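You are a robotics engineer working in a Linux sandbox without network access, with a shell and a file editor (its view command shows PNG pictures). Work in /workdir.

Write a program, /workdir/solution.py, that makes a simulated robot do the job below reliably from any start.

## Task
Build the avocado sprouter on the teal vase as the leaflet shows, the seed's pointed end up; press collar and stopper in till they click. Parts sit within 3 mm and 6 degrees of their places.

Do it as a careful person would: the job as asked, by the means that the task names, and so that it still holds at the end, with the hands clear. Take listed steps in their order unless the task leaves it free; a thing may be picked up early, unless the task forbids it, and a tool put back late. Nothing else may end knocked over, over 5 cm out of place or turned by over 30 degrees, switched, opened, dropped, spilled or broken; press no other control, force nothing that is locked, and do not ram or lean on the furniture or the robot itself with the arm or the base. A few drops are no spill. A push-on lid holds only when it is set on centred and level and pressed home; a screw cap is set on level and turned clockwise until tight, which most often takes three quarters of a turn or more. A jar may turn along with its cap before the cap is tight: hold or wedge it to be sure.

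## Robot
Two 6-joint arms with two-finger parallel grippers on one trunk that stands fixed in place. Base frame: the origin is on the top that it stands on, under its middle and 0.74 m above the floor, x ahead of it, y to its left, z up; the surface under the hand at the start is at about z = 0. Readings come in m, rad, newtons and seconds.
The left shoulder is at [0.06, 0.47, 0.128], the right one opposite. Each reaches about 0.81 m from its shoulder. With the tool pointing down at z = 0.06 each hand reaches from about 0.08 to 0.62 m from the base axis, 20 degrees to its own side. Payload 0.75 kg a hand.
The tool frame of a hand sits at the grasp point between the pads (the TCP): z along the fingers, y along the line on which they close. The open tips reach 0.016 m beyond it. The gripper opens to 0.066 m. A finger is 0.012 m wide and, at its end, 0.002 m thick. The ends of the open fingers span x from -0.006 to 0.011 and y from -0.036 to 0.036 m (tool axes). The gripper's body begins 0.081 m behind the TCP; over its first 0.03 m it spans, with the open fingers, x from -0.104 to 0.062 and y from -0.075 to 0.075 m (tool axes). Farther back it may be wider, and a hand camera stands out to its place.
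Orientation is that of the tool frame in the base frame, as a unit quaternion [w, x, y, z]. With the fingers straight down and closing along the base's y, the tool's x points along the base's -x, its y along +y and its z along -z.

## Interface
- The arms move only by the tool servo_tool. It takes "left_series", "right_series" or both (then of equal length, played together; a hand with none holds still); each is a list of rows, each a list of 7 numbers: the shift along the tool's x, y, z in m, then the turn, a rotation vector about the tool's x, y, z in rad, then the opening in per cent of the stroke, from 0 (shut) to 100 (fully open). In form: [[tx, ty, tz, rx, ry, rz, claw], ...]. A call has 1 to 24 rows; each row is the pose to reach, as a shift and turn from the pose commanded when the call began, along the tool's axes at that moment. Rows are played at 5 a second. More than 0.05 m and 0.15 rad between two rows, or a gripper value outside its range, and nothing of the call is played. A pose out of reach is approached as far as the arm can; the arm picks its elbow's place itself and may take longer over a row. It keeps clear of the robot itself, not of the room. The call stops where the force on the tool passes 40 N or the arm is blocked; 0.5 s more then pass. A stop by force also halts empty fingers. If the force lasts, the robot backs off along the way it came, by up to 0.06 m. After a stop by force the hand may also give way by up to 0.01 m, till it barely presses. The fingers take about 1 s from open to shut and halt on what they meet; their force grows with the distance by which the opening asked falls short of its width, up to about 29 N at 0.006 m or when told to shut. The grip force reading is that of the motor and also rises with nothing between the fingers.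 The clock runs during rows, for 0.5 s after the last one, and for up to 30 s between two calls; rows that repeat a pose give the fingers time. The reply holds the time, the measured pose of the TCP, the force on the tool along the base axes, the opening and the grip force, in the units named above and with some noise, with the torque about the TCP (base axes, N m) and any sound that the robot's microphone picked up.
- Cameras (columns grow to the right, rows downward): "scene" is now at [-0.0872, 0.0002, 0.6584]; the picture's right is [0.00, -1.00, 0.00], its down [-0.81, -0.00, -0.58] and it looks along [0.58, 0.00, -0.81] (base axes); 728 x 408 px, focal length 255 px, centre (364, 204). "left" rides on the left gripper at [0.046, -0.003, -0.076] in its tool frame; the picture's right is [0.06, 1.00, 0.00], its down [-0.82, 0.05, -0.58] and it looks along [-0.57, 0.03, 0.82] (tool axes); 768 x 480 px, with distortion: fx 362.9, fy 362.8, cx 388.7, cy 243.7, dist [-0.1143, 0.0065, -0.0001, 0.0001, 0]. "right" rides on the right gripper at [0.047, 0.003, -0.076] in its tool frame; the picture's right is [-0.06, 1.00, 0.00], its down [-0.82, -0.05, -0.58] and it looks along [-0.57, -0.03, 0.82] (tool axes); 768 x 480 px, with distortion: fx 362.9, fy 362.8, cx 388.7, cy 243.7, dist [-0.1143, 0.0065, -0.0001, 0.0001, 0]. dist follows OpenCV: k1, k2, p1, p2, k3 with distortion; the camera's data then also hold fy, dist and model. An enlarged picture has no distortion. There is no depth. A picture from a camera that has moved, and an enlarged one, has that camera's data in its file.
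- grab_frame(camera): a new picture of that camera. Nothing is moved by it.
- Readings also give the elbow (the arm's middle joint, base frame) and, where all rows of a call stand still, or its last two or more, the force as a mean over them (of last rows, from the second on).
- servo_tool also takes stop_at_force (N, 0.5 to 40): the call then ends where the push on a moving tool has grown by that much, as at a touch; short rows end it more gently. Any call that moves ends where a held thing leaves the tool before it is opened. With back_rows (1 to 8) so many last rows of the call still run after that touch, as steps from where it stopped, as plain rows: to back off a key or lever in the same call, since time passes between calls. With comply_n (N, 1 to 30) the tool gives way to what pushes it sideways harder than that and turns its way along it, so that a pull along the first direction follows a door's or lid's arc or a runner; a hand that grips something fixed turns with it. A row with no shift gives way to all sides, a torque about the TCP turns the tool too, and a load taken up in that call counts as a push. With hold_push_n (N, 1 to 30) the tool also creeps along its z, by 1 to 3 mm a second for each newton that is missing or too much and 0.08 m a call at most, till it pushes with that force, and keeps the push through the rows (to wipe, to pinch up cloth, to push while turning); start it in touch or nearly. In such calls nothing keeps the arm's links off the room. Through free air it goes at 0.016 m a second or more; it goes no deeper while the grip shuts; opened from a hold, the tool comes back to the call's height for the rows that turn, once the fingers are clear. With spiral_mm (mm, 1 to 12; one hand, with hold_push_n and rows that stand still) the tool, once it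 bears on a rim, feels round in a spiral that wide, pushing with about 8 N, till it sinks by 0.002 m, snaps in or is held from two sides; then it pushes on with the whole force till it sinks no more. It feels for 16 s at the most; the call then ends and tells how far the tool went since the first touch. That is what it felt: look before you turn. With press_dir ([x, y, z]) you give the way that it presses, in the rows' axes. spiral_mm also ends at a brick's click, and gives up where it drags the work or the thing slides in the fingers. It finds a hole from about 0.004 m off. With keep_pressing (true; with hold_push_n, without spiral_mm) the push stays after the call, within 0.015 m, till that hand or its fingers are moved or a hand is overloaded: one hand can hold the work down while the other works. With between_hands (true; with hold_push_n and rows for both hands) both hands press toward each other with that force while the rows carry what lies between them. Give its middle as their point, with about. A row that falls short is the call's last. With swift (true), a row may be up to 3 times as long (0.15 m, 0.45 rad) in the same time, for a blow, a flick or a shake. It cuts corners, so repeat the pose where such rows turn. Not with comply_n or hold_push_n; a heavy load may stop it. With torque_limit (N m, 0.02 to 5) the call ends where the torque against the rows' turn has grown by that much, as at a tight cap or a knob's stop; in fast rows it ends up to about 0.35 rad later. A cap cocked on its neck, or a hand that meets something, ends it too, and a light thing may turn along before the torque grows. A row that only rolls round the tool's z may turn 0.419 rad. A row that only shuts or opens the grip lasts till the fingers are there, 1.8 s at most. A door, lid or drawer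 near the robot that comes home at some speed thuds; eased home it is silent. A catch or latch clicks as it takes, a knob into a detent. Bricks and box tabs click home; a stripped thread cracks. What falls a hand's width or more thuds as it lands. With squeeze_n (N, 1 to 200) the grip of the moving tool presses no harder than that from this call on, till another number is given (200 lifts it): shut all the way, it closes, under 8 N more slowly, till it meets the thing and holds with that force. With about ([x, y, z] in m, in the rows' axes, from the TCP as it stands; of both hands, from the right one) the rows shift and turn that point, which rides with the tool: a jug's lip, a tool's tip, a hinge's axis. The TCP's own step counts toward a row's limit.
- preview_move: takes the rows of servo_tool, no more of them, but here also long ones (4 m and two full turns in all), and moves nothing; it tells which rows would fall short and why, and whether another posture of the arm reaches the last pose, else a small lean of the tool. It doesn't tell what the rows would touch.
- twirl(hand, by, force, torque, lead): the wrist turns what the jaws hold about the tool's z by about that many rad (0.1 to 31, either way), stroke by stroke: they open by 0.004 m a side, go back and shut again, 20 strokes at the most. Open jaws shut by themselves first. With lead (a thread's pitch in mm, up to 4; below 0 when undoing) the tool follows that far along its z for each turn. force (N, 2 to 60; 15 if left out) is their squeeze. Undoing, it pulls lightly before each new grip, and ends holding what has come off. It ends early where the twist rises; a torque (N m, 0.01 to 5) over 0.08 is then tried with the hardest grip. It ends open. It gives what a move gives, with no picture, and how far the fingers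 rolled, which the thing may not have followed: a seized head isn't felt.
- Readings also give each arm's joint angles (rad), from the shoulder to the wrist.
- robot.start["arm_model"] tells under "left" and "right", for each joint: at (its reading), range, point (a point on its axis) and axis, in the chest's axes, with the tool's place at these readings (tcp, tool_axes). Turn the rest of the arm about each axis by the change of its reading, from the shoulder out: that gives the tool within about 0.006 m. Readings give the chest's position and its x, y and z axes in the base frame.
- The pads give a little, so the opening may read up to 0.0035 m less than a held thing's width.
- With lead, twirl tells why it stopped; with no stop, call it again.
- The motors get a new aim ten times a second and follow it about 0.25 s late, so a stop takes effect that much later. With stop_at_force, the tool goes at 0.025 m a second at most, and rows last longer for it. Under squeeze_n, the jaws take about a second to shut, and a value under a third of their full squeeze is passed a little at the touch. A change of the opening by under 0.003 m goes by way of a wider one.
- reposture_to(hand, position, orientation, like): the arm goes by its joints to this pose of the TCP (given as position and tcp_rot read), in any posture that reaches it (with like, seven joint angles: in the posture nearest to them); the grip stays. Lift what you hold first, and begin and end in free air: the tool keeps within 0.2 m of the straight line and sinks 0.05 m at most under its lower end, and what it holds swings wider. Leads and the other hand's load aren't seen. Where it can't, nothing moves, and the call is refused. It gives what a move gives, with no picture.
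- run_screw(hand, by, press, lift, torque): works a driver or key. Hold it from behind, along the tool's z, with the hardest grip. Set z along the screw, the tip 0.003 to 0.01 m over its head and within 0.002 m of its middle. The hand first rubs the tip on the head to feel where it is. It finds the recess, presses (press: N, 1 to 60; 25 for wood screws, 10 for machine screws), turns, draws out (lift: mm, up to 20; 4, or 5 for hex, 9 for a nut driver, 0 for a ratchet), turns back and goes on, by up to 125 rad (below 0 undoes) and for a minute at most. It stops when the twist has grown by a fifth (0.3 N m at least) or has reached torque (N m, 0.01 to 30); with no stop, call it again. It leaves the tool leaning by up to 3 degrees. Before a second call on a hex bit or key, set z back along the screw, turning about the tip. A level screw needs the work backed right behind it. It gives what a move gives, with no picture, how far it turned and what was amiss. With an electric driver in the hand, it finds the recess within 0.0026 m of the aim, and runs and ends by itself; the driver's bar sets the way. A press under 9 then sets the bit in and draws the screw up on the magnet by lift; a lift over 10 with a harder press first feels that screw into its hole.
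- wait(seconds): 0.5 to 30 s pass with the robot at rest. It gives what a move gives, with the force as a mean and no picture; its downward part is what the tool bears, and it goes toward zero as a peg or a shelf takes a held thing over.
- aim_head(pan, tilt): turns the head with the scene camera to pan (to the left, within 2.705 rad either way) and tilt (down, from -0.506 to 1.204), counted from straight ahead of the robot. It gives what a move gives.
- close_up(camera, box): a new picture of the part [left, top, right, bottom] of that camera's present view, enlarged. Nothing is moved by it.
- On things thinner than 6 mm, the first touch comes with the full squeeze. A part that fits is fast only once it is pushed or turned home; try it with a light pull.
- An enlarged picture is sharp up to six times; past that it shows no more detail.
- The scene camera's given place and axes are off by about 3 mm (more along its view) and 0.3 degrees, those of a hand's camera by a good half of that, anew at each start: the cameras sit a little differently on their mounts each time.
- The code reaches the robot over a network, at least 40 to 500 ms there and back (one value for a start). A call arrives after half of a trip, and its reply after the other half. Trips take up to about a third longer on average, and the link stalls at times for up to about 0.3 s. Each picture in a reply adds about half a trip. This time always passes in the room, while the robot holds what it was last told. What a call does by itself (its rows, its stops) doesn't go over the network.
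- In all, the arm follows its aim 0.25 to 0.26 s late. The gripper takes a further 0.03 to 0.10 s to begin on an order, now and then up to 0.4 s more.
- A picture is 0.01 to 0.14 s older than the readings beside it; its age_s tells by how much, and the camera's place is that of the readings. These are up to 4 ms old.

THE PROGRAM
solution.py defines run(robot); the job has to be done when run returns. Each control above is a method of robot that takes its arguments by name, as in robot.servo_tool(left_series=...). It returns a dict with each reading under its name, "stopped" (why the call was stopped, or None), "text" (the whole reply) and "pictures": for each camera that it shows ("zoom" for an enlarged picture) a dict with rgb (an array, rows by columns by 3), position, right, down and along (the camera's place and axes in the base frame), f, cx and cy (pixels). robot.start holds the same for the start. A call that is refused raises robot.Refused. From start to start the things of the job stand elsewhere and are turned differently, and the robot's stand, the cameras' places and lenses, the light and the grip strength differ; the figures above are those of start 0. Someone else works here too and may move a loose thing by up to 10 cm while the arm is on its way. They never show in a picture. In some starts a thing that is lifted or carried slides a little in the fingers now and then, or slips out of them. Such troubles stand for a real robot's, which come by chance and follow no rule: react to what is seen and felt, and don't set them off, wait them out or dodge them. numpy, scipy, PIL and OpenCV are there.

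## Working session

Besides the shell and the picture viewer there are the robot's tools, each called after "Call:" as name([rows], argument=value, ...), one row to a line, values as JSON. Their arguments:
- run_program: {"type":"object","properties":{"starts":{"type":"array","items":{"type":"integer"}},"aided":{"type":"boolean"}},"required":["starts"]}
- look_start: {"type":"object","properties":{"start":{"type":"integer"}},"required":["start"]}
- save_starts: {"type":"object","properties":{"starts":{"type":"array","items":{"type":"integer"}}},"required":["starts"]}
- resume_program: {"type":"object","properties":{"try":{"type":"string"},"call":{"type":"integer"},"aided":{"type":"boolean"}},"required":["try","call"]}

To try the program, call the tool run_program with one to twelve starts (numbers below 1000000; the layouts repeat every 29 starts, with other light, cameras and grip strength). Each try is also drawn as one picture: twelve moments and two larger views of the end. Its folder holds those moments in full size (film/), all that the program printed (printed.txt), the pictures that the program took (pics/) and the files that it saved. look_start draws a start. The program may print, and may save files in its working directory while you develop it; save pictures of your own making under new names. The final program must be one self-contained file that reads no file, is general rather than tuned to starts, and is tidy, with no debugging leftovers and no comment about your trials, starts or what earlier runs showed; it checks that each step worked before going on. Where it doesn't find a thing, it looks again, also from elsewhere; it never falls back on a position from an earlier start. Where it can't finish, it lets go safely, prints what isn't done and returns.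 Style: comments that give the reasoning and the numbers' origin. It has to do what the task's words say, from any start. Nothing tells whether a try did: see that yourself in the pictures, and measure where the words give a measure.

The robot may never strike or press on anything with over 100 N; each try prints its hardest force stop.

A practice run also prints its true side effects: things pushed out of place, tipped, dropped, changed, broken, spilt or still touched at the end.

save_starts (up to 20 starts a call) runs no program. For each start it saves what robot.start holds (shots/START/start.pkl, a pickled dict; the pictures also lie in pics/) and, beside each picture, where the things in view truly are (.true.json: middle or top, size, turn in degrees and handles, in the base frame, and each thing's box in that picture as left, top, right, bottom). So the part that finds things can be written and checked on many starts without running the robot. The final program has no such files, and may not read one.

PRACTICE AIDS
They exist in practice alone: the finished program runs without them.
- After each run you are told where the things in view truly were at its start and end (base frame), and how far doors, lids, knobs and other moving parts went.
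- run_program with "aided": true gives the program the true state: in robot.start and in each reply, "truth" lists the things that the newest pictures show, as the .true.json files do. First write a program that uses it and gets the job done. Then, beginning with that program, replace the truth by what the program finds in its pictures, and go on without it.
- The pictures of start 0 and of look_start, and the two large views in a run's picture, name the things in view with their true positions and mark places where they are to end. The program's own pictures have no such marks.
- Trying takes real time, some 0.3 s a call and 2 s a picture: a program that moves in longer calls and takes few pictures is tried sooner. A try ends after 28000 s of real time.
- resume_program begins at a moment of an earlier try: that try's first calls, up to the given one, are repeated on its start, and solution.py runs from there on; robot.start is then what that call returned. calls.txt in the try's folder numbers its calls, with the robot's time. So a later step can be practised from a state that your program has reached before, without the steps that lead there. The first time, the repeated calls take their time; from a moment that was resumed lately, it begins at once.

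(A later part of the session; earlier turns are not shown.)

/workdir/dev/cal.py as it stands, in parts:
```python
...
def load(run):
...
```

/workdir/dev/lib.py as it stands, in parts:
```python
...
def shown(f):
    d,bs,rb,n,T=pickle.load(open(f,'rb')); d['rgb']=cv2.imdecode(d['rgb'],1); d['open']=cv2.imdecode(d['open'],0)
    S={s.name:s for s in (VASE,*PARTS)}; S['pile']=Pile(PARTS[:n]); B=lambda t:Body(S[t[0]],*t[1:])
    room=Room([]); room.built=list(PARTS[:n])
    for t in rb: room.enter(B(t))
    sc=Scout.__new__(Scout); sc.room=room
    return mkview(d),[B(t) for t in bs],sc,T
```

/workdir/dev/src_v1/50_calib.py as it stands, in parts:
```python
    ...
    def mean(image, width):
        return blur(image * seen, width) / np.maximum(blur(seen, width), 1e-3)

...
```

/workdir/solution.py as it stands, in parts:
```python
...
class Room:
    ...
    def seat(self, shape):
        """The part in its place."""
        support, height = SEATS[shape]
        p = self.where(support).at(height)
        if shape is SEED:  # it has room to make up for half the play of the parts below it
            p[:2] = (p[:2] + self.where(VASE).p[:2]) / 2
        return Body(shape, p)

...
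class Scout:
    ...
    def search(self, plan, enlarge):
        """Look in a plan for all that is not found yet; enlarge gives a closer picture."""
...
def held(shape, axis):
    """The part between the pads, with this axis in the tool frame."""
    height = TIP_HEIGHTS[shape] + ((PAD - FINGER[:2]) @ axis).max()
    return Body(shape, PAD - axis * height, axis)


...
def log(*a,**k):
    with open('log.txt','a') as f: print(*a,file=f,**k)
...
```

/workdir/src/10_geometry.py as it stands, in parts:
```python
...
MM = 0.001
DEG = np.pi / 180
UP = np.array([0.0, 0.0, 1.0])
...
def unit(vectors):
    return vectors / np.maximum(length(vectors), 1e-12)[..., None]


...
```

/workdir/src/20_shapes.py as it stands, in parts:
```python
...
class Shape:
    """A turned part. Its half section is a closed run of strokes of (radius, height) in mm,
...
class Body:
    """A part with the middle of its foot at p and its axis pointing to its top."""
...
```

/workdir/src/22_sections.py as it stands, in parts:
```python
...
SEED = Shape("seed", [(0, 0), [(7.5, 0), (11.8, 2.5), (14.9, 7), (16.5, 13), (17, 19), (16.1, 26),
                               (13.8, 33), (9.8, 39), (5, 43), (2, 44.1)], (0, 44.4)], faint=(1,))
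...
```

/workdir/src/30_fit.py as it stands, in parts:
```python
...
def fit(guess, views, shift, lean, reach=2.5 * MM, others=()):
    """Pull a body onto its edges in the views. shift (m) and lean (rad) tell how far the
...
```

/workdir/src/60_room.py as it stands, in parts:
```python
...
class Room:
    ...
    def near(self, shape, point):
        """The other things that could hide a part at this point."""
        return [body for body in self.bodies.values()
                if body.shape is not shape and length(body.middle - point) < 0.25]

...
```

Call:
run_program(starts=[132,129,119,120,121,122,123,124,125,126,127,128])

```text
start 132: the program ran to its end; ended at 627 s after 289 calls; force stops 0; side effects: none; picture: runs/043_start132/film.png
truly, at the start (base frame, m): sprouting vase middle [0.166, 0.046, 0.056], turned -44.0 degrees; seed cradle middle [0.261, -0.251, 0.015], turned 45.0 degrees; avocado seed middle [0.358, -0.26, 0.022], turned -91.0 degrees; glass dome middle [0.173, -0.381, 0.042], turned 75.0 degrees; cork collar middle [0.073, -0.167, 0.011], turned -3.0 degrees; vent stopper middle [0.037, -0.234, 0.012], turned -9.0 degrees; sprouter parts tray middle [0.222, -0.22, 0.007], turned -90.0 degrees; sprouter leaflet middle [0.501, -0.075, 0.133], turned -94.0 degrees
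truly, at the end (base frame, m): sprouting vase middle [0.166, 0.046, 0.056], turned -44.0 degrees; seed cradle middle [0.166, 0.046, 0.126], turned 73.0 degrees; avocado seed middle [0.166, 0.047, 0.145], turned -49.0 degrees; glass dome middle [0.165, 0.046, 0.167], turned 90.0 degrees; cork collar middle [0.166, 0.046, 0.115], turned -17.0 degrees; vent stopper middle [0.165, 0.046, 0.211], turned 22.0 degrees
[43] collar right 0.77 pitch 10 [0.158 0.045 0.104]
[77]    heard snap stopped None
[83] cradle right 0.73 pitch 10 [0.16  0.046 0.117]
[116] seed right 8.13 pitch 10 [ 0.309 -0.019  0.017]
[124] seed right 0.7 pitch 9 [0.16  0.046 0.123]
[159] dome right 2.11 pitch -12 [ 0.26 -0.04  0.  ]
[191] dome left 0.32 pitch 18 [0.159 0.046 0.125]
[231] stopper right 1.16 pitch 18 [0.16  0.046 0.199]
[261] press
[269]    heard snap, pop stopped None
[271]    heard snap stopped None
[272]    heard pop stopped None
[273] press
[284]    heard snap stopped None
The sprouter is built.

start 129: the program ran to its end; ended at 861 s after 329 calls; force stops 0; side effects: none; picture: runs/043_start129/film.png
truly, at the start (base frame, m): sprouting vase middle [0.165, 0.163, 0.056], turned -160.0 degrees; seed cradle middle [0.331, 0.018, 0.01], turned -96.0 degrees; avocado seed middle [0.329, -0.231, 0.022], turned 5.0 degrees; glass dome middle [0.075, -0.257, 0.042], turned -131.0 degrees; cork collar middle [0.22, -0.21, 0.016], turned 101.0 degrees; vent stopper middle [-0.023, -0.08, 0.012], turned -138.0 degrees; sprouter parts tray middle [0.222, -0.17, 0.007], turned -90.0 degrees; sprouter leaflet middle [0.498, 0.064, 0.133], turned -86.0 degrees
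truly, at the end (base frame, m): sprouting vase middle [0.165, 0.163, 0.056], turned -160.0 degrees; seed cradle middle [0.165, 0.163, 0.126], turned -112.0 degrees; avocado seed middle [0.164, 0.162, 0.145], turned 81.0 degrees; glass dome middle [0.164, 0.163, 0.167], turned -146.0 degrees; cork collar middle [0.165, 0.163, 0.115], turned 106.0 degrees; vent stopper middle [0.164, 0.163, 0.211], turned 46.0 degrees
[44] collar right 2.06 pitch 10 [0.22 0.02 0.  ]
[50] Setback: the collar is no longer where it was
[64] collar left 0.84 pitch 17 [0.163 0.162 0.104]
[96] press
[105]    heard snap stopped None
[109] cradle left 0.62 pitch 10 [0.166 0.163 0.118]
[141] seed right 1.98 pitch 9 [0.14 0.02 0.  ]
[165] seed left 0.57 pitch 10 [0.166 0.164 0.123]
[194] dome right 1.79 pitch -5 [0.14 0.   0.  ]
[219] dome left 0.27 pitch 10 [0.166 0.164 0.125]
[251] stopper right 2.85 pitch -12 [0.14 0.   0.  ]
[283] stopper left 0.69 pitch 9 [0.165 0.164 0.2  ]
[318] press
[326]    heard snap stopped None
The sprouter is built.

start 119: the program ran to its end; ended at 614 s after 276 calls; force stops 0; side effects: none; picture: runs/043_start119/film.png
truly, at the start (base frame, m): sprouting vase middle [0.288, 0.074, 0.056], turned 81.0 degrees; seed cradle middle [0.4, -0.029, 0.011], turned 40.0 degrees; avocado seed middle [0.113, -0.314, 0.022], turned 135.0 degrees; glass dome middle [0.188, -0.062, 0.042], turned 55.0 degrees; cork collar middle [0.372, -0.258, 0.016], turned 96.0 degrees; vent stopper middle [0.377, 0.149, 0.012], turned -173.0 degrees; sprouter parts tray middle [0.322, -0.17, 0.007], turned -90.0 degrees; sprouter leaflet middle [0.59, -0.091, 0.133], turned -90.0 degrees
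truly, at the end (base frame, m): sprouting vase middle [0.288, 0.074, 0.056], turned 80.0 degrees; seed cradle middle [0.287, 0.074, 0.126], turned 52.0 degrees; avocado seed middle [0.288, 0.075, 0.145], turned -105.0 degrees; glass dome middle [0.288, 0.075, 0.167], turned 70.0 degrees; cork collar middle [0.288, 0.074, 0.115], turned 105.0 degrees; vent stopper middle [0.288, 0.075, 0.211], turned -158.0 degrees
[45] Setback: the dome is no longer where it was
[58] collar right 1.14 pitch 17 [0.291 0.073 0.104]
[94] press
[102]    heard snap stopped None
[108] cradle left 0.76 pitch 23 [0.293 0.074 0.118]
[142] seed right 2.04 pitch 24 [0.294 0.074 0.123]
[176]   peck failed seed [1.5 0.5 0.2]
[199] dome left 0.29 pitch 10 [0.293 0.074 0.125]
[237] stopper left 0.79 pitch 18 [0.294 0.075 0.2  ]
[262] press
[270]    heard snap, pop stopped None
[272]    heard snap stopped None
The sprouter is built.

start 120: the program ran to its end; ended at 791 s after 333 calls; force stops 0; side effects: none; picture: runs/043_start120/film.png
truly, at the start (base frame, m): sprouting vase middle [0.312, 0.149, 0.056], turned 12.0 degrees; seed cradle middle [0.13, -0.237, 0.01], turned -45.0 degrees; avocado seed middle [0.424, 0.025, 0.022], turned 170.0 degrees; glass dome middle [0.319, -0.335, 0.042], turned 80.0 degrees; cork collar middle [0.381, -0.195, 0.016], turned -136.0 degrees; vent stopper middle [0.396, -0.277, 0.017], turned -151.0 degrees; sprouter parts tray middle [0.322, -0.17, 0.007], turned -90.0 degrees; sprouter leaflet middle [0.608, -0.065, 0.133], turned -86.0 degrees
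truly, at the end (base frame, m): sprouting vase middle [0.312, 0.149, 0.056], turned 12.0 degrees; seed cradle middle [0.312, 0.149, 0.126], turned -14.0 degrees; avocado seed middle [0.313, 0.148, 0.145], turned 169.0 degrees; glass dome middle [0.312, 0.15, 0.167], turned 155.0 degrees; cork collar middle [0.312, 0.149, 0.115], turned -61.0 degrees; vent stopper middle [0.312, 0.15, 0.211], turned -106.0 degrees
[43] collar right 2.07 pitch 9 [0.16 0.   0.  ]
[72] collar left 0.63 pitch 9 [0.302 0.147 0.104]
[101] press
[110]    heard snap stopped None
[114] cradle right 2.09 pitch 3 [0.16 0.   0.  ]
[142] cradle left 0.58 pitch 10 [0.306 0.148 0.118]
[177] seed left 0.65 pitch 18 [0.306 0.149 0.123]
[213] dome right 1.6 pitch 10 [0.16 0.   0.  ]
[239] dome left 0.27 pitch 9 [0.306 0.148 0.125]
[269] stopper right 2.31 pitch 3 [ 0.14 -0.08  0.  ]
[298] stopper left 0.7 pitch 16 [0.306 0.149 0.2  ]
[328]    heard snap stopped None
The sprouter is built.

start 121: the program ran to its end; ended at 651 s after 313 calls; force stops 0; side effects: none; picture: runs/043_start121/film.png
truly, at the start (base frame, m): sprouting vase middle [0.273, 0.091, 0.056], turned -99.0 degrees; seed cradle middle [0.418, -0.031, 0.011], turned 35.0 degrees; avocado seed middle [0.324, -0.34, 0.022], turned 133.0 degrees; glass dome middle [0.193, -0.059, 0.042], turned 44.0 degrees; cork collar middle [0.356, -0.118, 0.016], turned -90.0 degrees; vent stopper middle [0.266, -0.129, 0.017], turned -37.0 degrees; sprouter parts tray middle [0.322, -0.17, 0.007], turned -90.0 degrees; sprouter leaflet middle [0.597, 0.022, 0.133], turned -84.0 degrees
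truly, at the end (base frame, m): sprouting vase middle [0.273, 0.091, 0.056], turned -99.0 degrees; seed cradle middle [0.272, 0.091, 0.126], turned 51.0 degrees; avocado seed middle [0.272, 0.092, 0.145], turned -154.0 degrees; glass dome middle [0.272, 0.091, 0.167], turned 179.0 degrees; cork collar middle [0.273, 0.091, 0.115], turned -60.0 degrees; vent stopper middle [0.272, 0.091, 0.211], turned -37.0 degrees
[43] collar right 1.02 pitch 17 [0.272 0.088 0.104]
[76] press
[86]    heard snap stopped None
[92] cradle right 0.83 pitch 19 [0.275 0.089 0.118]
[130] seed right 1.17 pitch 24 [0.275 0.089 0.123]
[172] dome left 0.32 pitch 18 [0.275 0.089 0.125]
[190]    heard thud stopped stopped in row 12 (left hand): the held thing left the tool; the commanded pose is now the measured one
[190] Setback: the left arm was stopped: stopped in row 12 (left hand): the held thing left the tool; the commanded pose is now the measured one
[202] dome right 6.93 pitch -11 [ 0.1  -0.14  0.  ]
[239] dome left 0.48 pitch 17 [0.272 0.088 0.126]
[276] stopper left 1.08 pitch 25 [0.274 0.089 0.2  ]
[308]    heard snap stopped None
The sprouter is built.

start 122: the program ran to its end; ended at 544 s after 264 calls; force stops 0; side effects: none; picture: runs/043_start122/film.png
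truly, at the start (base frame, m): sprouting vase middle [0.248, 0.066, 0.056], turned 78.0 degrees; seed cradle middle [0.111, -0.137, 0.011], turned -168.0 degrees; avocado seed middle [0.256, -0.267, 0.027], turned 90.0 degrees; glass dome middle [0.119, 0.019, 0.042], turned 131.0 degrees; cork collar middle [0.383, -0.219, 0.011], turned 93.0 degrees; vent stopper middle [0.103, -0.227, 0.013], turned -89.0 degrees; sprouter parts tray middle [0.222, -0.17, 0.007], turned -90.0 degrees
truly, at the end (base frame, m): sprouting vase middle [0.248, 0.066, 0.056], turned 78.0 degrees; seed cradle middle [0.248, 0.065, 0.126], turned 94.0 degrees; avocado seed middle [0.248, 0.067, 0.145], turned 90.0 degrees; glass dome middle [0.247, 0.066, 0.167], turned 160.0 degrees; cork collar middle [0.248, 0.066, 0.115], turned 139.0 degrees; vent stopper middle [0.247, 0.066, 0.211], turned -147.0 degrees
[38] collar right 0.81 pitch 17 [0.248 0.069 0.104]
[76] press
[83]    heard snap stopped None
[88] cradle right 1.04 pitch 13 [0.251 0.071 0.117]
[121] seed right 0.91 pitch 16 [0.25  0.07  0.123]
[157] dome left 0.29 pitch 10 [0.25  0.07  0.125]
[190] stopper right 4.12 pitch -42 [ 0.1  -0.08  0.  ]
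[219] stopper left 0.76 pitch 17 [0.249 0.069 0.2  ]
[249] press
[258]    heard snap, pop stopped None
[260]    heard snap stopped None
The sprouter is built.

start 123: the program ran to its end; ended at 592 s after 261 calls; force stops 0; side effects: none; picture: runs/043_start123/film.png
truly, at the start (base frame, m): sprouting vase middle [0.3, 0.051, 0.056], turned -82.0 degrees; seed cradle middle [0.409, 0.066, 0.01], turned -51.0 degrees; avocado seed middle [0.187, -0.072, 0.022], turned 16.0 degrees; glass dome middle [0.228, -0.342, 0.042], turned -125.0 degrees; cork collar middle [0.365, -0.153, 0.016], turned 16.0 degrees; vent stopper middle [0.312, -0.115, 0.017], turned 54.0 degrees; sprouter parts tray middle [0.322, -0.17, 0.007], turned -90.0 degrees; sprouter leaflet middle [0.605, 0.051, 0.133], turned -93.0 degrees
truly, at the end (base frame, m): sprouting vase middle [0.3, 0.051, 0.056], turned -82.0 degrees; seed cradle middle [0.3, 0.051, 0.126], turned -83.0 degrees; avocado seed middle [0.3, 0.049, 0.145], turned 30.0 degrees; glass dome middle [0.3, 0.051, 0.167], turned -171.0 degrees; cork collar middle [0.3, 0.051, 0.115], turned 30.0 degrees; vent stopper middle [0.3, 0.051, 0.211], turned 34.0 degrees
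[43] collar right 0.82 pitch 18 [0.303 0.05  0.104]
[47] Setback: the collar is no longer where it was
[61] collar right 0.84 pitch 18 [0.3   0.05  0.104]
[92] press
[100]    heard snap stopped None
[105] cradle left 0.78 pitch 10 [0.301 0.05  0.118]
[139] seed left 0.61 pitch 17 [0.301 0.05  0.123]
[174] dome right 1.05 pitch 25 [0.301 0.05  0.126]
[212] stopper left 0.96 pitch 25 [0.301 0.051 0.199]
[252] press
[258]    heard snap stopped None
The sprouter is built.

start 124: the program ran to its end; ended at 532 s after 260 calls; force stops 0; side effects: none; picture: runs/043_start124/film.png
truly, at the start (base frame, m): sprouting vase middle [0.307, 0.086, 0.056], turned 20.0 degrees; seed cradle middle [0.174, -0.227, 0.01], turned 148.0 degrees; avocado seed middle [0.309, -0.307, 0.022], turned 51.0 degrees; glass dome middle [0.291, -0.241, 0.047], turned 90.0 degrees; cork collar middle [0.361, -0.154, 0.016], turned 130.0 degrees; vent stopper middle [0.172, -0.128, 0.012], turned 29.0 degrees; sprouter parts tray middle [0.322, -0.17, 0.007], turned -90.0 degrees; sprouter leaflet middle [0.582, -0.107, 0.133], turned -97.0 degrees
truly, at the end (base frame, m): sprouting vase middle [0.307, 0.086, 0.056], turned 20.0 degrees; seed cradle middle [0.306, 0.087, 0.126], turned 121.0 degrees; avocado seed middle [0.306, 0.088, 0.145], turned 22.0 degrees; glass dome middle [0.306, 0.086, 0.167], turned 134.0 degrees; cork collar middle [0.307, 0.086, 0.115], turned 102.0 degrees; vent stopper middle [0.306, 0.086, 0.211], turned 44.0 degrees
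[45] collar right 1.17 pitch 25 [0.305 0.086 0.104]
[70] press
[78]    heard snap stopped None
[83] cradle right 1.32 pitch 25 [0.304 0.087 0.118]
[118] seed right 1.33 pitch 26 [0.304 0.086 0.123]
[155] dome right 1.58 pitch 10 [0.16 0.   0.  ]
[183] dome left 0.29 pitch 10 [0.305 0.086 0.125]
[189] Setback: the dome is no longer where it was
[201] dome left 0.3 pitch 10 [0.301 0.086 0.126]
[231] stopper left 0.82 pitch 18 [0.304 0.086 0.2  ]
[255]    heard snap stopped None
The sprouter is built.

start 125: the program ran to its end; ended at 599 s after 289 calls; force stops 0; side effects: none; picture: runs/043_start125/film.png
truly, at the start (base frame, m): sprouting vase middle [0.319, 0.089, 0.056], turned -104.0 degrees; seed cradle middle [0.33, -0.311, 0.011], turned 60.0 degrees; avocado seed middle [0.421, 0.052, 0.022], turned 95.0 degrees; glass dome middle [0.269, -0.083, 0.047], turned 48.0 degrees; cork collar middle [0.207, -0.181, 0.013], turned -5.0 degrees; vent stopper middle [0.376, -0.142, 0.017], turned 102.0 degrees; sprouter parts tray middle [0.322, -0.17, 0.007], turned -90.0 degrees; sprouter leaflet middle [0.597, 0.001, 0.133], turned -91.0 degrees
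truly, at the end (base frame, m): sprouting vase middle [0.319, 0.089, 0.056], turned -104.0 degrees; seed cradle middle [0.32, 0.089, 0.126], turned -166.0 degrees; avocado seed middle [0.321, 0.089, 0.145], turned 79.0 degrees; glass dome middle [0.32, 0.089, 0.167], turned 62.0 degrees; cork collar middle [0.319, 0.089, 0.115], turned -108.0 degrees; vent stopper middle [0.32, 0.089, 0.211], turned 145.0 degrees
[43] collar right 1.34 pitch 19 [0.319 0.087 0.104]
[83] press
[97]    heard snap stopped None
[103] cradle right 1.39 pitch 19 [0.321 0.088 0.118]
[154] seed left 0.73 pitch 10 [0.321 0.087 0.123]
[193] dome left 0.38 pitch 18 [0.322 0.086 0.126]
[228] stopper right 2.06 pitch 10 [0.16 0.   0.  ]
[255] stopper left 0.71 pitch 9 [0.323 0.086 0.2  ]
[284]    heard snap stopped None
The sprouter is built.

start 126: the program ran to its end; ended at 525 s after 241 calls; force stops 0; side effects: none; picture: runs/043_start126/film.png
truly, at the start (base frame, m): sprouting vase middle [0.205, 0.017, 0.056], turned -178.0 degrees; seed cradle middle [0.087, -0.148, 0.01], turned 98.0 degrees; avocado seed middle [0.32, -0.12, 0.027], turned -18.0 degrees; glass dome middle [0.241, -0.396, 0.042], turned 143.0 degrees; cork collar middle [0.327, 0.117, 0.011], turned 151.0 degrees; vent stopper middle [0.375, -0.291, 0.012], turned -8.0 degrees; sprouter parts tray middle [0.272, -0.22, 0.007], turned -90.0 degrees; sprouter leaflet middle [0.527, 0.023, 0.133], turned -83.0 degrees
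truly, at the end (base frame, m): sprouting vase middle [0.205, 0.017, 0.056], turned -178.0 degrees; seed cradle middle [0.205, 0.017, 0.126], turned 98.0 degrees; avocado seed middle [0.206, 0.019, 0.145], turned 42.0 degrees; glass dome middle [0.205, 0.017, 0.167], turned -172.0 degrees; cork collar middle [0.205, 0.017, 0.115], turned 134.0 degrees; vent stopper middle [0.205, 0.017, 0.211], turned 67.0 degrees; sprouter parts tray middle [0.272, -0.22, 0.007], turned -90.0 degrees
[41] collar left 0.66 pitch 10 [0.203 0.015 0.104]
[68] press
[77]    heard snap stopped None
[81] cradle right 0.7 pitch 10 [0.207 0.015 0.118]
[116] seed right 0.69 pitch 10 [0.206 0.015 0.122]
[157] dome right 0.57 pitch 10 [0.206 0.016 0.126]
[186] stopper right 1.3 pitch 17 [0.206 0.015 0.2  ]
[219] press
[227]    heard snap, pop stopped None
[228]    heard snap stopped None
[229]    heard pop stopped None
[230] press
[237]    heard snap stopped None
The sprouter is built.

start 127: the program ran to its end; ended at 483 s after 258 calls; force stops 0; side effects: none; picture: runs/043_start127/film.png
truly, at the start (base frame, m): sprouting vase middle [0.135, 0.087, 0.056], turned -7.0 degrees; seed cradle middle [0.25, -0.247, 0.015], turned -123.0 degrees; avocado seed middle [0.217, -0.165, 0.027], turned -170.0 degrees; glass dome middle [0.088, -0.18, 0.042], turned 56.0 degrees; cork collar middle [0.32, 0.063, 0.011], turned 155.0 degrees; vent stopper middle [0.367, -0.248, 0.012], turned -120.0 degrees; sprouter leaflet middle [0.492, 0.054, 0.133], turned -95.0 degrees; sprouter parts tray middle [0.222, -0.17, 0.007], turned -90.0 degrees
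truly, at the end (base frame, m): sprouting vase middle [0.135, 0.087, 0.056], turned -7.0 degrees; seed cradle middle [0.135, 0.087, 0.126], turned -93.0 degrees; avocado seed middle [0.134, 0.088, 0.145], turned -154.0 degrees; glass dome middle [0.134, 0.086, 0.167], turned 71.0 degrees; cork collar middle [0.135, 0.087, 0.115], turned 141.0 degrees; vent stopper middle [0.134, 0.086, 0.211], turned -122.0 degrees
[45] collar left 0.64 pitch 11 [0.137 0.085 0.104]
[74] press
[82]    heard snap stopped None
[86] cradle right 0.85 pitch 17 [0.139 0.086 0.117]
[119] seed right 0.8 pitch 17 [0.138 0.086 0.123]
[155] dome left 0.57 pitch 26 [0.138 0.086 0.125]
[207] stopper right 1.23 pitch 25 [0.138 0.085 0.199]
[245] press
[252]    heard snap stopped None
The sprouter is built.

start 128: the program ran to its end; ended at 479 s after 243 calls; force stops 0; side effects: none; picture: runs/043_start128/film.png
truly, at the start (base frame, m): sprouting vase middle [0.297, 0.06, 0.056], turned 36.0 degrees; seed cradle middle [0.177, 0.006, 0.01], turned 160.0 degrees; avocado seed middle [0.256, -0.259, 0.027], turned -116.0 degrees; glass dome middle [0.255, -0.083, 0.047], turned 131.0 degrees; cork collar middle [0.165, -0.087, 0.016], turned 173.0 degrees; vent stopper middle [0.119, -0.216, 0.012], turned 90.0 degrees; sprouter leaflet middle [0.502, 0.065, 0.133], turned -93.0 degrees; sprouter parts tray middle [0.222, -0.17, 0.007], turned -90.0 degrees
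truly, at the end (base frame, m): sprouting vase middle [0.297, 0.06, 0.056], turned 36.0 degrees; seed cradle middle [0.297, 0.06, 0.126], turned 175.0 degrees; avocado seed middle [0.298, 0.062, 0.145], turned -131.0 degrees; glass dome middle [0.297, 0.06, 0.167], turned 146.0 degrees; cork collar middle [0.297, 0.06, 0.115], turned -172.0 degrees; vent stopper middle [0.297, 0.06, 0.211], turned 151.0 degrees
[46] collar left 0.99 pitch 18 [0.291 0.06  0.104]
[78]    heard snap stopped None
[83] cradle left 0.6 pitch 10 [0.295 0.06  0.116]
[116] seed right 0.97 pitch 17 [0.295 0.061 0.122]
[149] dome left 0.35 pitch 17 [0.294 0.062 0.125]
[196] stopper right 1.69 pitch 25 [0.296 0.062 0.199]
[228] press
[238]    heard snap stopped None
The sprouter is built.
```

View /workdir/runs/043_start121/film.png

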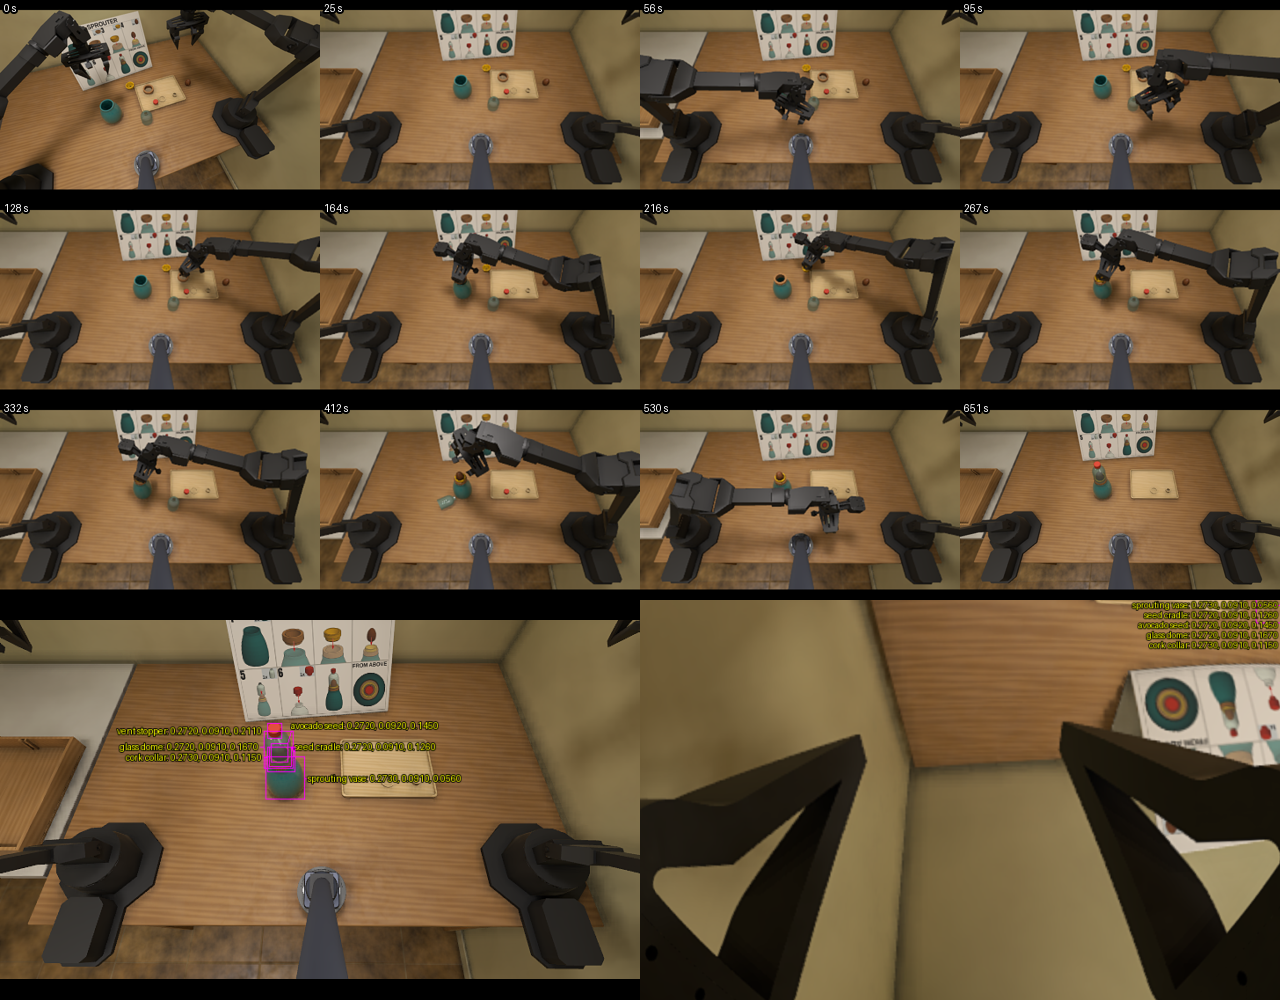

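```bash
cd /workdir && cp solution.py dev/sol_043.py && rm -rf dev/src_v2 && cp -r src dev/src_v2 && cat runs/0[34]*/printed.txt | grep -a -o 'heard [a-z, ]* stopped' | sort | uniq -c; cat > dev/seeds.py <<'EOF'
import glob,re,sys,numpy as np
np.set_printoptions(precision=1,suppress=True)
vec=lambda s:np.array(re.search(r'\[([^\]]*)\]',s)[1].split(),float)
for d in sorted(sum((glob.glob(f'/workdir/runs/{a}*') for a in sys.argv[2:]),[])):
    L=open(d+'/log.txt').read().split('\n'); side=None; on=False
    for l in L:
        m=re.match(r'\[\d+\] (\w+) (left|right) .*pitch (\S+) (\[.*)',l)
        if m: on=m[1]==sys.argv[1]; side=m[2]; tg=vec(m[4]); pitch=m[3]
        if not on: continue
        if l.startswith('   lower'): last=l
        if l.startswith('  seat'): seat=l
        if l.startswith('  set '):
            u=tg[:2]-[0.06,0.47 if side=='left' else -0.47]; u/=np.linalg.norm(u); M=np.array([u,[-u[1],u[0]]])
            a=vec(last); b=vec(l); c=vec(seat[seat.index(']')+1:])
            print(d[-8:],side[0],pitch,'held(out,tan,z)',M@a[:2],a[2],last[last.index('push'):][:10],'set',M@b[:2],b[2],'|',round(np.hypot(*b[:2]),1),'tilt',vec(l[l.index(']')+1:]),'member',M@c[:2])
EOF
python3 dev/seeds.py seed 041 043
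```

```text
     12 heard pop stopped
     64 heard snap stopped
      7 heard snap, pop stopped
      1 heard thud stopped stopped
start100 l 10 held(out,tan,z) [0.3 0.4] 0.6 push 2.1 1 set [0.  1.9] 0.1 | 1.9 tilt [ 0.4 -0.4] member [0.1 0.3]
start103 r 9 held(out,tan,z) [ 0.7 -0.2] 0.3 push 2.7 1 set [ 0.7 -0.2] 0.7 | 0.8 tilt [0.1 0.1] member [ 0.  -0.1]
start106 r 17 held(out,tan,z) [-0.2 -0.1] 0.4 push 0.0 1 set [0.8 0.4] 0.4 | 0.9 tilt [0.  0.1] member [0.3 0.3]
_start87 r 24 held(out,tan,z) [0.5 0.5] 0.1 push 0.2 1 set [0.5 0.6] 0.7 | 0.8 tilt [0.4 0.7] member [-0.   0.1]
_start88 l 9 held(out,tan,z) [ 0.9 -0.6] 0.3 push 3.6 1 set [ 1.1 -0.2] 0.4 | 1.1 tilt [-0.1 -0.1] member [ 0.4 -0. ]
_start89 r 18 held(out,tan,z) [ 0.5 -0.4] 0.4 push 0.0 1 set [0.9 0.2] 0.4 | 0.9 tilt [0.  0.1] member [0.5 0.4]
start119 r 24 held(out,tan,z) [-0.7 -0.5] -0.3 push -1.6  set [0. 0.] 0.2 | 0.0 tilt [0.5 1.1] member [ 0.4 -0. ]
start120 l 18 held(out,tan,z) [-0.3 -0.1] 0.1 push 1.2 1 set [0.8 0.2] 0.7 | 0.8 tilt [ 0.2 -0.5] member [0.1 0.1]
start121 r 24 held(out,tan,z) [ 0.4 -0.1] 0.2 push -1.2  set [0.  0.4] 0.6 | 0.4 tilt [0.  0.5] member [0. 0.]
start122 r 16 held(out,tan,z) [ 0.2 -0.2] 0.5 push 0.0 1 set [0.4 0.6] 0.6 | 0.7 tilt [0.1 0.2] member [-0.1  0.2]
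start123 l 17 held(out,tan,z) [0.4 0.1] 0.6 push 0.3 1 set [ 0.6 -0.8] 0.8 | 1.0 tilt [ 0.3 -0.3] member [-0.  -0.1]
start124 r 26 held(out,tan,z) [ 0.8 -0.1] 0.4 push 1.7 1 set [0.2 0.4] 0.8 | 0.5 tilt [0.2 0.5] member [-0.1 -0.1]
start125 l 10 held(out,tan,z) [0.4 0.4] 0.7 push 0.0 1 set [0.7 1.4] 0.2 | 1.5 tilt [ 0.3 -0.1] member [ 0.1 -0.1]
start126 r 10 held(out,tan,z) [ 0.6 -0.2] 0.4 push -0.8  set [ 1.2 -0.2] 0.3 | 1.2 tilt [-0.2 -0. ] member [0.5 0.3]
start127 r 17 held(out,tan,z) [0.3 0.3] 0.6 push -0.4  set [-0.1  1.1] 0.5 | 1.1 tilt [-0.   0.2] member [0. 0.]
start128 r 17 held(out,tan,z) [0.4 0.3] 0.5 push 0.0 1 set [ 0.7 -0. ] 0.5 | 0.7 tilt [-0.   0.5] member [0.1 0. ]
start129 l 10 held(out,tan,z) [-0.3  0.1] -0.3 push -0.5  set [-0.7 -1.1] 0.8 | 1.3 tilt [ 0.3 -0.2] member [-0.1 -0.1]
start132 r 9 held(out,tan,z) [-0.3 -0.4] 0.4 push 0.0 1 set [0.5 0.3] 0.8 | 0.5 tilt [ 0.3 -0.1] member [0. 0.]
```

```bash
cd /workdir && cat > /tmp/a5.py <<'EOF'
import sys; sys.path.insert(0,'/workdir/dev')
import lib
from lib import *
data=[]
for f in sorted(glob.glob('/workdir/runs/04[13]*/dbg_*_set.pkl')):
    if pickle.load(open(f,'rb'))[1][0][0]=='seed': data.append(shown(f))
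print(len(data))
st=[(0, 0), [(7.5, 0), (11.8, 2.5), (14.9, 7), (16.5, 13), (17, 19), (16.1, 26),(13.8, 33), (9.8, 39), (5, 43), (2, 44.1)], (0, 44.4)]
for kr,kz in ((1,1),(1.006,1),(1.012,1),(1.01,1.01),(1.012,0.993)):
    S=Shape('seed',[np.array(s,float)*[kr,kz] for s in st],faint=(1,)); res=[]
    for v,bs,sc,T in data:
        seat=sc.room.seat(SEED); others=sc.room.near(SEED,seat.p)
        b=fit(Body(S,bs[0].p),[v],1.5*MM,2*DEG,others=others); u=unit((seat.p-v.p)*[1,1,0]); d=(b.middle-Body(S,seat.p).middle)*1000
        res.append([d@u,d@np.cross(UP,u),d[2],b.axis@u/DEG,b.score])
    print(kr,kz,np.mean(res,0),np.std(res,0))
EOF
python3 /tmp/a5.py; for p in collar cradle dome stopper; do python3 dev/seeds.py $p 041 043 | awk -v p=$p '{print p,$0}' | sed 's/held(out,tan,z)//; s/member.*//' ; done | cut -c1-130
```

```text
18
1 1 [0.39 0.31 0.57 0.24 0.97] [0.52 0.7  0.28 0.29 0.02]
1.006 1 [0.67 0.31 0.24 0.11 0.97] [0.5  0.7  0.26 0.29 0.02]
1.012 1 [ 0.97  0.3  -0.12  0.02  0.96] [0.5  0.71 0.27 0.25 0.02]
1.01 1.01 [ 0.9   0.31 -0.32 -0.38  0.97] [0.48 0.71 0.25 0.24 0.02]
1.012 0.993 [0.94 0.3  0.12 0.32 0.96] [0.51 0.71 0.29 0.26 0.03]
collar start100 l 10  [-0.5 -0.3] 0.3 push 1.1 0 set [0.4 0.2] 1.1 | 0.4 tilt [0.1 0. ] 
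collar start103 r 10  [ 0.  -0.2] -0.4 push 0.0 0 set [-0.1  0.3] 0.7 | 0.3 tilt [0.1 0.1] 
collar start106 r 10  [-0.4 -0. ] 0.3 push 0.3 0 set [0.4 0.2] 0.7 | 0.4 tilt [0.1 0.1] 
collar _start87 l 10  [-0.2  0. ] 0.5 push 1.4 0 set [-0.2 -0.1] 1.5 | 0.2 tilt [0.1 0.1] 
collar _start88 l 25  [0. 0.] 0.7 push -1.2  set [ 0.2 -0.2] 1.3 | 0.3 tilt [0.1 0. ] 
collar _start89 r 17  [-0.3 -0.5] -0.6 push -5.0  set [0.1 0.1] 0.3 | 0.1 tilt [0.1 0. ] 
collar start119 r 17  [-0.5  0.1] -0.4 push -0.2  set [-0.2  0.1] 1.3 | 0.2 tilt [0.1 0. ] 
collar start120 l 9  [-0.3 -0.1] -0.1 push 0.0 0 set [0.4 0.2] 0.9 | 0.4 tilt [0.3 0.2] 
collar start121 r 17  [-0.3  0.1] 0.7 push 0.0 0 set [ 0.  -0.1] 1.2 | 0.1 tilt [-0.  0.] 
collar start122 r 17  [-0.1 -0.3] 0.2 push 1.0 0 set [0.5 0.1] 0.7 | 0.5 tilt [0.3 0.3] 
collar start123 r 18  [ 0.3 -0.1] 0.4 push -0.6  set [0.  0.1] 1.5 | 0.1 tilt [0. 0.] 
collar start124 r 25  [0. 0.] 0.3 push -2.8  set [ 0.4 -0.2] 1.6 | 0.5 tilt [0.2 0.1] 
collar start125 r 19  [-0.1 -0.2] 0.5 push -0.8  set [ 0.5 -0.1] 1.5 | 0.5 tilt [0.1 0.1] 
collar start126 l 10  [-0.2 -0.3] -0.4 push 1.2 0 set [0.8 0.1] 1.2 | 0.8 tilt [0.2 0.1] 
collar start127 l 11  [0.1 0.4] 0.1 push -0.4  set [ 0.3 -0.3] 0.7 | 0.4 tilt [ 0.2 -0.1] 
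collar start128 l 18  [ 0.2 -0. ] -0.7 push 0.6 1 set [0.1 0. ] 0.0 | 0.1 tilt [0.1 0.1] 
collar start129 l 17  [ 0.4 -0.4] 0.7 push 0.9 0 set [-0.4 -0.1] 0.7 | 0.4 tilt [ 0.3 -0.1] 
collar start132 r 10  [-0.6 -0.3] -1.5 push 1.5 1 set [0.2 0. ] -0.4 | 0.2 tilt [0.1 0.1] 
cradle start100 l 10  [ 0.5 -0.1] 0.5 push 6.7 1 set [0.6 0.5] -0.5 | 0.8 tilt [ 0.2 -0.3] 
cradle start103 r 10  [-0.1  0.5] -0.8 push -0.1  set [-0.4 -0.3] -0.4 | 0.4 tilt [0.2 0.4] 
cradle start106 r 10  [0.  0.3] 0.4 push 1.7 1 set [0.4 0.4] -0.3 | 0.6 tilt [0.1 0.4] 
cradle _start87 r 25  [-0.1 -0.3] -0.0 push 0.2 1 set [-0.2  0.4] -0.3 | 0.5 tilt [0.1 0.1] 
cradle _start88 l 10  [0. 0.] -0.1 push -0.7  set [1. 0.] -0.3 | 1.0 tilt [ 0.2 -0.2] 
cradle _start89 l 9  [-0.2  0.1] -0.0 push 2.6 1 set [-0.5 -0. ] -0.4 | 0.5 tilt [ 0.3 -0.2] 
cradle start119 l 23  [0.1 0.1] 0.3 push 2.4 1 set [0.2 0.3] -0.4 | 0.4 tilt [ 0.2 -0.2] 
cradle start120 l 10  [-0.9  0.4] 0.7 push -0.9  set [0.1 0.5] -0.3 | 0.5 tilt [0.5 0. ] 
cradle start121 r 19  [ 0.1 -0.5] -0.3 push -0.2  set [-0.1  0.1] -0.5 | 0.1 tilt [-0.   0.2] 
cradle start122 r 13  [-1.1 -0.5] -0.1 push 0.0 1 set [-0.1  0.4] -0.5 | 0.4 tilt [0.3 0.2] 
cradle start123 l 10  [-0.1  0.2] -0.2 push 3.6 1 set [-0.6 -0.2] -0.3 | 0.6 tilt [ 0.2 -0.3] 
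cradle start124 r 25  [0.1 0.1] 0.7 push -0.8  set [ 0.2 -0.5] -0.4 | 0.6 tilt [0.1 0.2] 
cradle start125 r 19  [0.2 0.1] 0.2 push 4.3 1 set [ 0.4 -0.2] -0.4 | 0.5 tilt [0.1 0.2] 
cradle start126 r 10  [-0.4 -0.1] -0.1 push 0.0 1 set [0.7 0.5] -0.4 | 0.9 tilt [0.2 0.4] 
cradle start127 r 17  [0.4 0.3] 0.7 push -0.1  set [-0.   0.1] -0.4 | 0.1 tilt [-0.2  0.3] 
cradle start128 l 10  [-0.5  0.1] -0.4 push 0.0 1 set [0.1 0. ] -0.5 | 0.1 tilt [ 0.2 -0.3] 
cradle start129 l 10  [ 0.1 -0.1] -0.4 push 4.6 1 set [-0.2 -0. ] -0.5 | 0.2 tilt [ 0.2 -0.4] 
cradle start132 r 10  [ 0.  -0.1] -0.4 push 0.0 1 set [-0.4  0. ] -0.4 | 0.4 tilt [0.1 0.4] 
dome start100 l 10  [-0.3  0. ] 0.3 push 1.2 1 set [-0.3  0.5] -0.1 | 0.6 tilt [ 0.  -0.1] 
dome start106 l 10  [-0.   0.2] 0.3 push 5.9 1 set [-1.2  0.2] 0.2 | 1.2 tilt [ 0.  -0.3] 
dome _start87 l 17  [-0.6 -0.1] 0.5 push 2.8 1 set [-0.9  0.4] -0.1 | 1.0 tilt [ 0. -0.] 
dome _start88 l 17  [-1.2  0. ] 0.7 push -0.8  set [-0.7  0.5] 0.2 | 0.9 tilt [ 0. -0.] 
dome _start89 r 25  [-0.3 -0.6] 0.3 push 0.0 1 set [-0.9  0.2] -0.3 | 0.9 tilt [-0.   0.2] 
dome start119 l 10  [1.2 0.2] 0.8 push 4.3 1 set [-0.7  0.8] 0.3 | 1.0 tilt [ 0.  -0.5] 
dome start120 l 9  [-0.5 -0.2] 0.4 push -1.0  set [-0.7  0.5] -1.1 | 0.9 tilt [ 0.1 -0. ] 
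dome start121 l 17  [-0.   0.4] 0.2 push 4.6 1 set [ 0.1 -0.3] -0.3 | 0.3 tilt [ 0.6 -0.1] 
dome start122 l 10  [ 0.8 -0. ] -1.3 push 2.3 1 set [-0.7 -0.5] -0.8 | 0.8 tilt [ 0.2 -0.3] 
dome start123 r 25  [ 0.8 -0.2] 0.4 push -0.3  set [0.6 0.3] 0.2 | 0.7 tilt [0.1 0.2] 
dome start124 l 10  [ 0.2 -0.1] -0.3 push 1.8 1 set [ 0.2 -0.4] -0.3 | 0.4 tilt [ 0.5 -0.3] 
dome start125 l 18  [-0.1 -0.2] 0.6 push 2.4 1 set [1.5 0.6] -0.3 | 1.7 tilt [0.  0.1] 
dome start126 r 10  [0.1 0.2] 0.7 push 0.0 1 set [-0.2 -0.3] -0.9 | 0.4 tilt [0.  0.2] 
dome start127 l 26  [0.5 0.2] 0.3 push 3.8 1 set [ 0.  -0.8] 0.2 | 0.8 tilt [ 0.3 -0.6] 
dome start128 l 17  [ 0.8 -0. ] 0.6 push 2.6 1 set [-0.1  0.9] 0.0 | 0.9 tilt [ 0.1 -0.2] 
dome start129 l 10  [ 0.2 -0.1] -0.0 push 2.6 1 set [-0.9 -0.8] -0.2 | 1.3 tilt [ 0.3 -0.3] 
dome start132 l 18  [ 0.8 -0.2] 0.6 push 5.7 1 set [-0.3 -1. ] 0.4 | 1.0 tilt [ 0.  -0.1] 
stopper start100 l 10  [-0.3 -1.4] -1.0 push 0.0 2 set [0.1 0.1] -0.2 | 0.1 tilt [0.  0.1] 
stopper start106 l 17  [ 1.  -0.2] -0.8 push 0.9 1 set [ 0.3 -0. ] 0.0 | 0.3 tilt [-0.1  0.1] 
stopper _start87 l 10  [ 0.6 -0.3] -0.4 push 3.4 2 set [0.  0.2] 1.1 | 0.2 tilt [-0.1  0.2] 
stopper _start88 l 16  [0. 0.] 0.5 push 0.0 1 set [-0.3  0.1] 1.4 | 0.3 tilt [-0.1  0.2] 
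stopper _start89 l 25  [-0.3 -0.4] 0.1 push 0.1 1 set [ 0.1 -0. ] 1.1 | 0.1 tilt [-0.   0.2] 
stopper start119 l 18  [-0.2  0. ] 0.7 push 0.0 1 set [0.8 0.1] 1.0 | 0.8 tilt [-0.1  0.2] 
stopper start120 l 16  [-0.3 -0.1] -1.2 push 0.0 2 set [0.2 0.1] 0.2 | 0.2 tilt [-0.2  0.3] 
stopper start121 l 25  [ 0.8 -0.1] -1.0 push -1.3  set [0.1 0. ] 0.2 | 0.1 tilt [-0.   0.2] 
stopper start122 l 17  [-0.6  0.1] 0.1 push -0.8  set [0.1 0.3] 1.5 | 0.3 tilt [-0.1  0.3] 
stopper start123 l 25  [ 0.4 -0.1] -0.2 push 0.0 1 set [-0.1 -0. ] 1.4 | 0.1 tilt [-0.1  0.2] 
stopper start124 l 18  [-2.4 -0. ] 1.0 push -4.5  set [0.1 0.1] 0.6 | 0.1 tilt [0. 0.] 
stopper start125 l 9  [ 0.1 -0.2] -0.6 push -1.5  set [0.7 0.3] 0.2 | 0.7 tilt [-0.   0.2] 
stopper start126 r 17  [-0.2 -0.1] -0.0 push 0.0 1 set [ 0.3 -0.2] 0.9 | 0.4 tilt [-0.1 -0.1] 
stopper start127 r 25  [-0.7 -0.2] 0.6 push -3.9  set [-0.   0.1] 1.4 | 0.1 tilt [-0.2 -0.1] 
stopper start128 r 25  [-0.1 -0.2] 0.3 push 1.2 1 set [ 0.6 -0.1] 0.8 | 0.6 tilt [-0.1 -0.1] 
stopper start129 l 9  [-0.4 -0.4] 0.4 push 0.4 1 set [ 0.7 -0.1] 0.8 | 0.7 tilt [-0.1  0.4] 
stopper start132 r 18  [-0.   0.2] -0.1 push 0.0 1 set [ 0.3 -0.1] 1.7 | 0.4 tilt [-0.1 -0.1] 
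```

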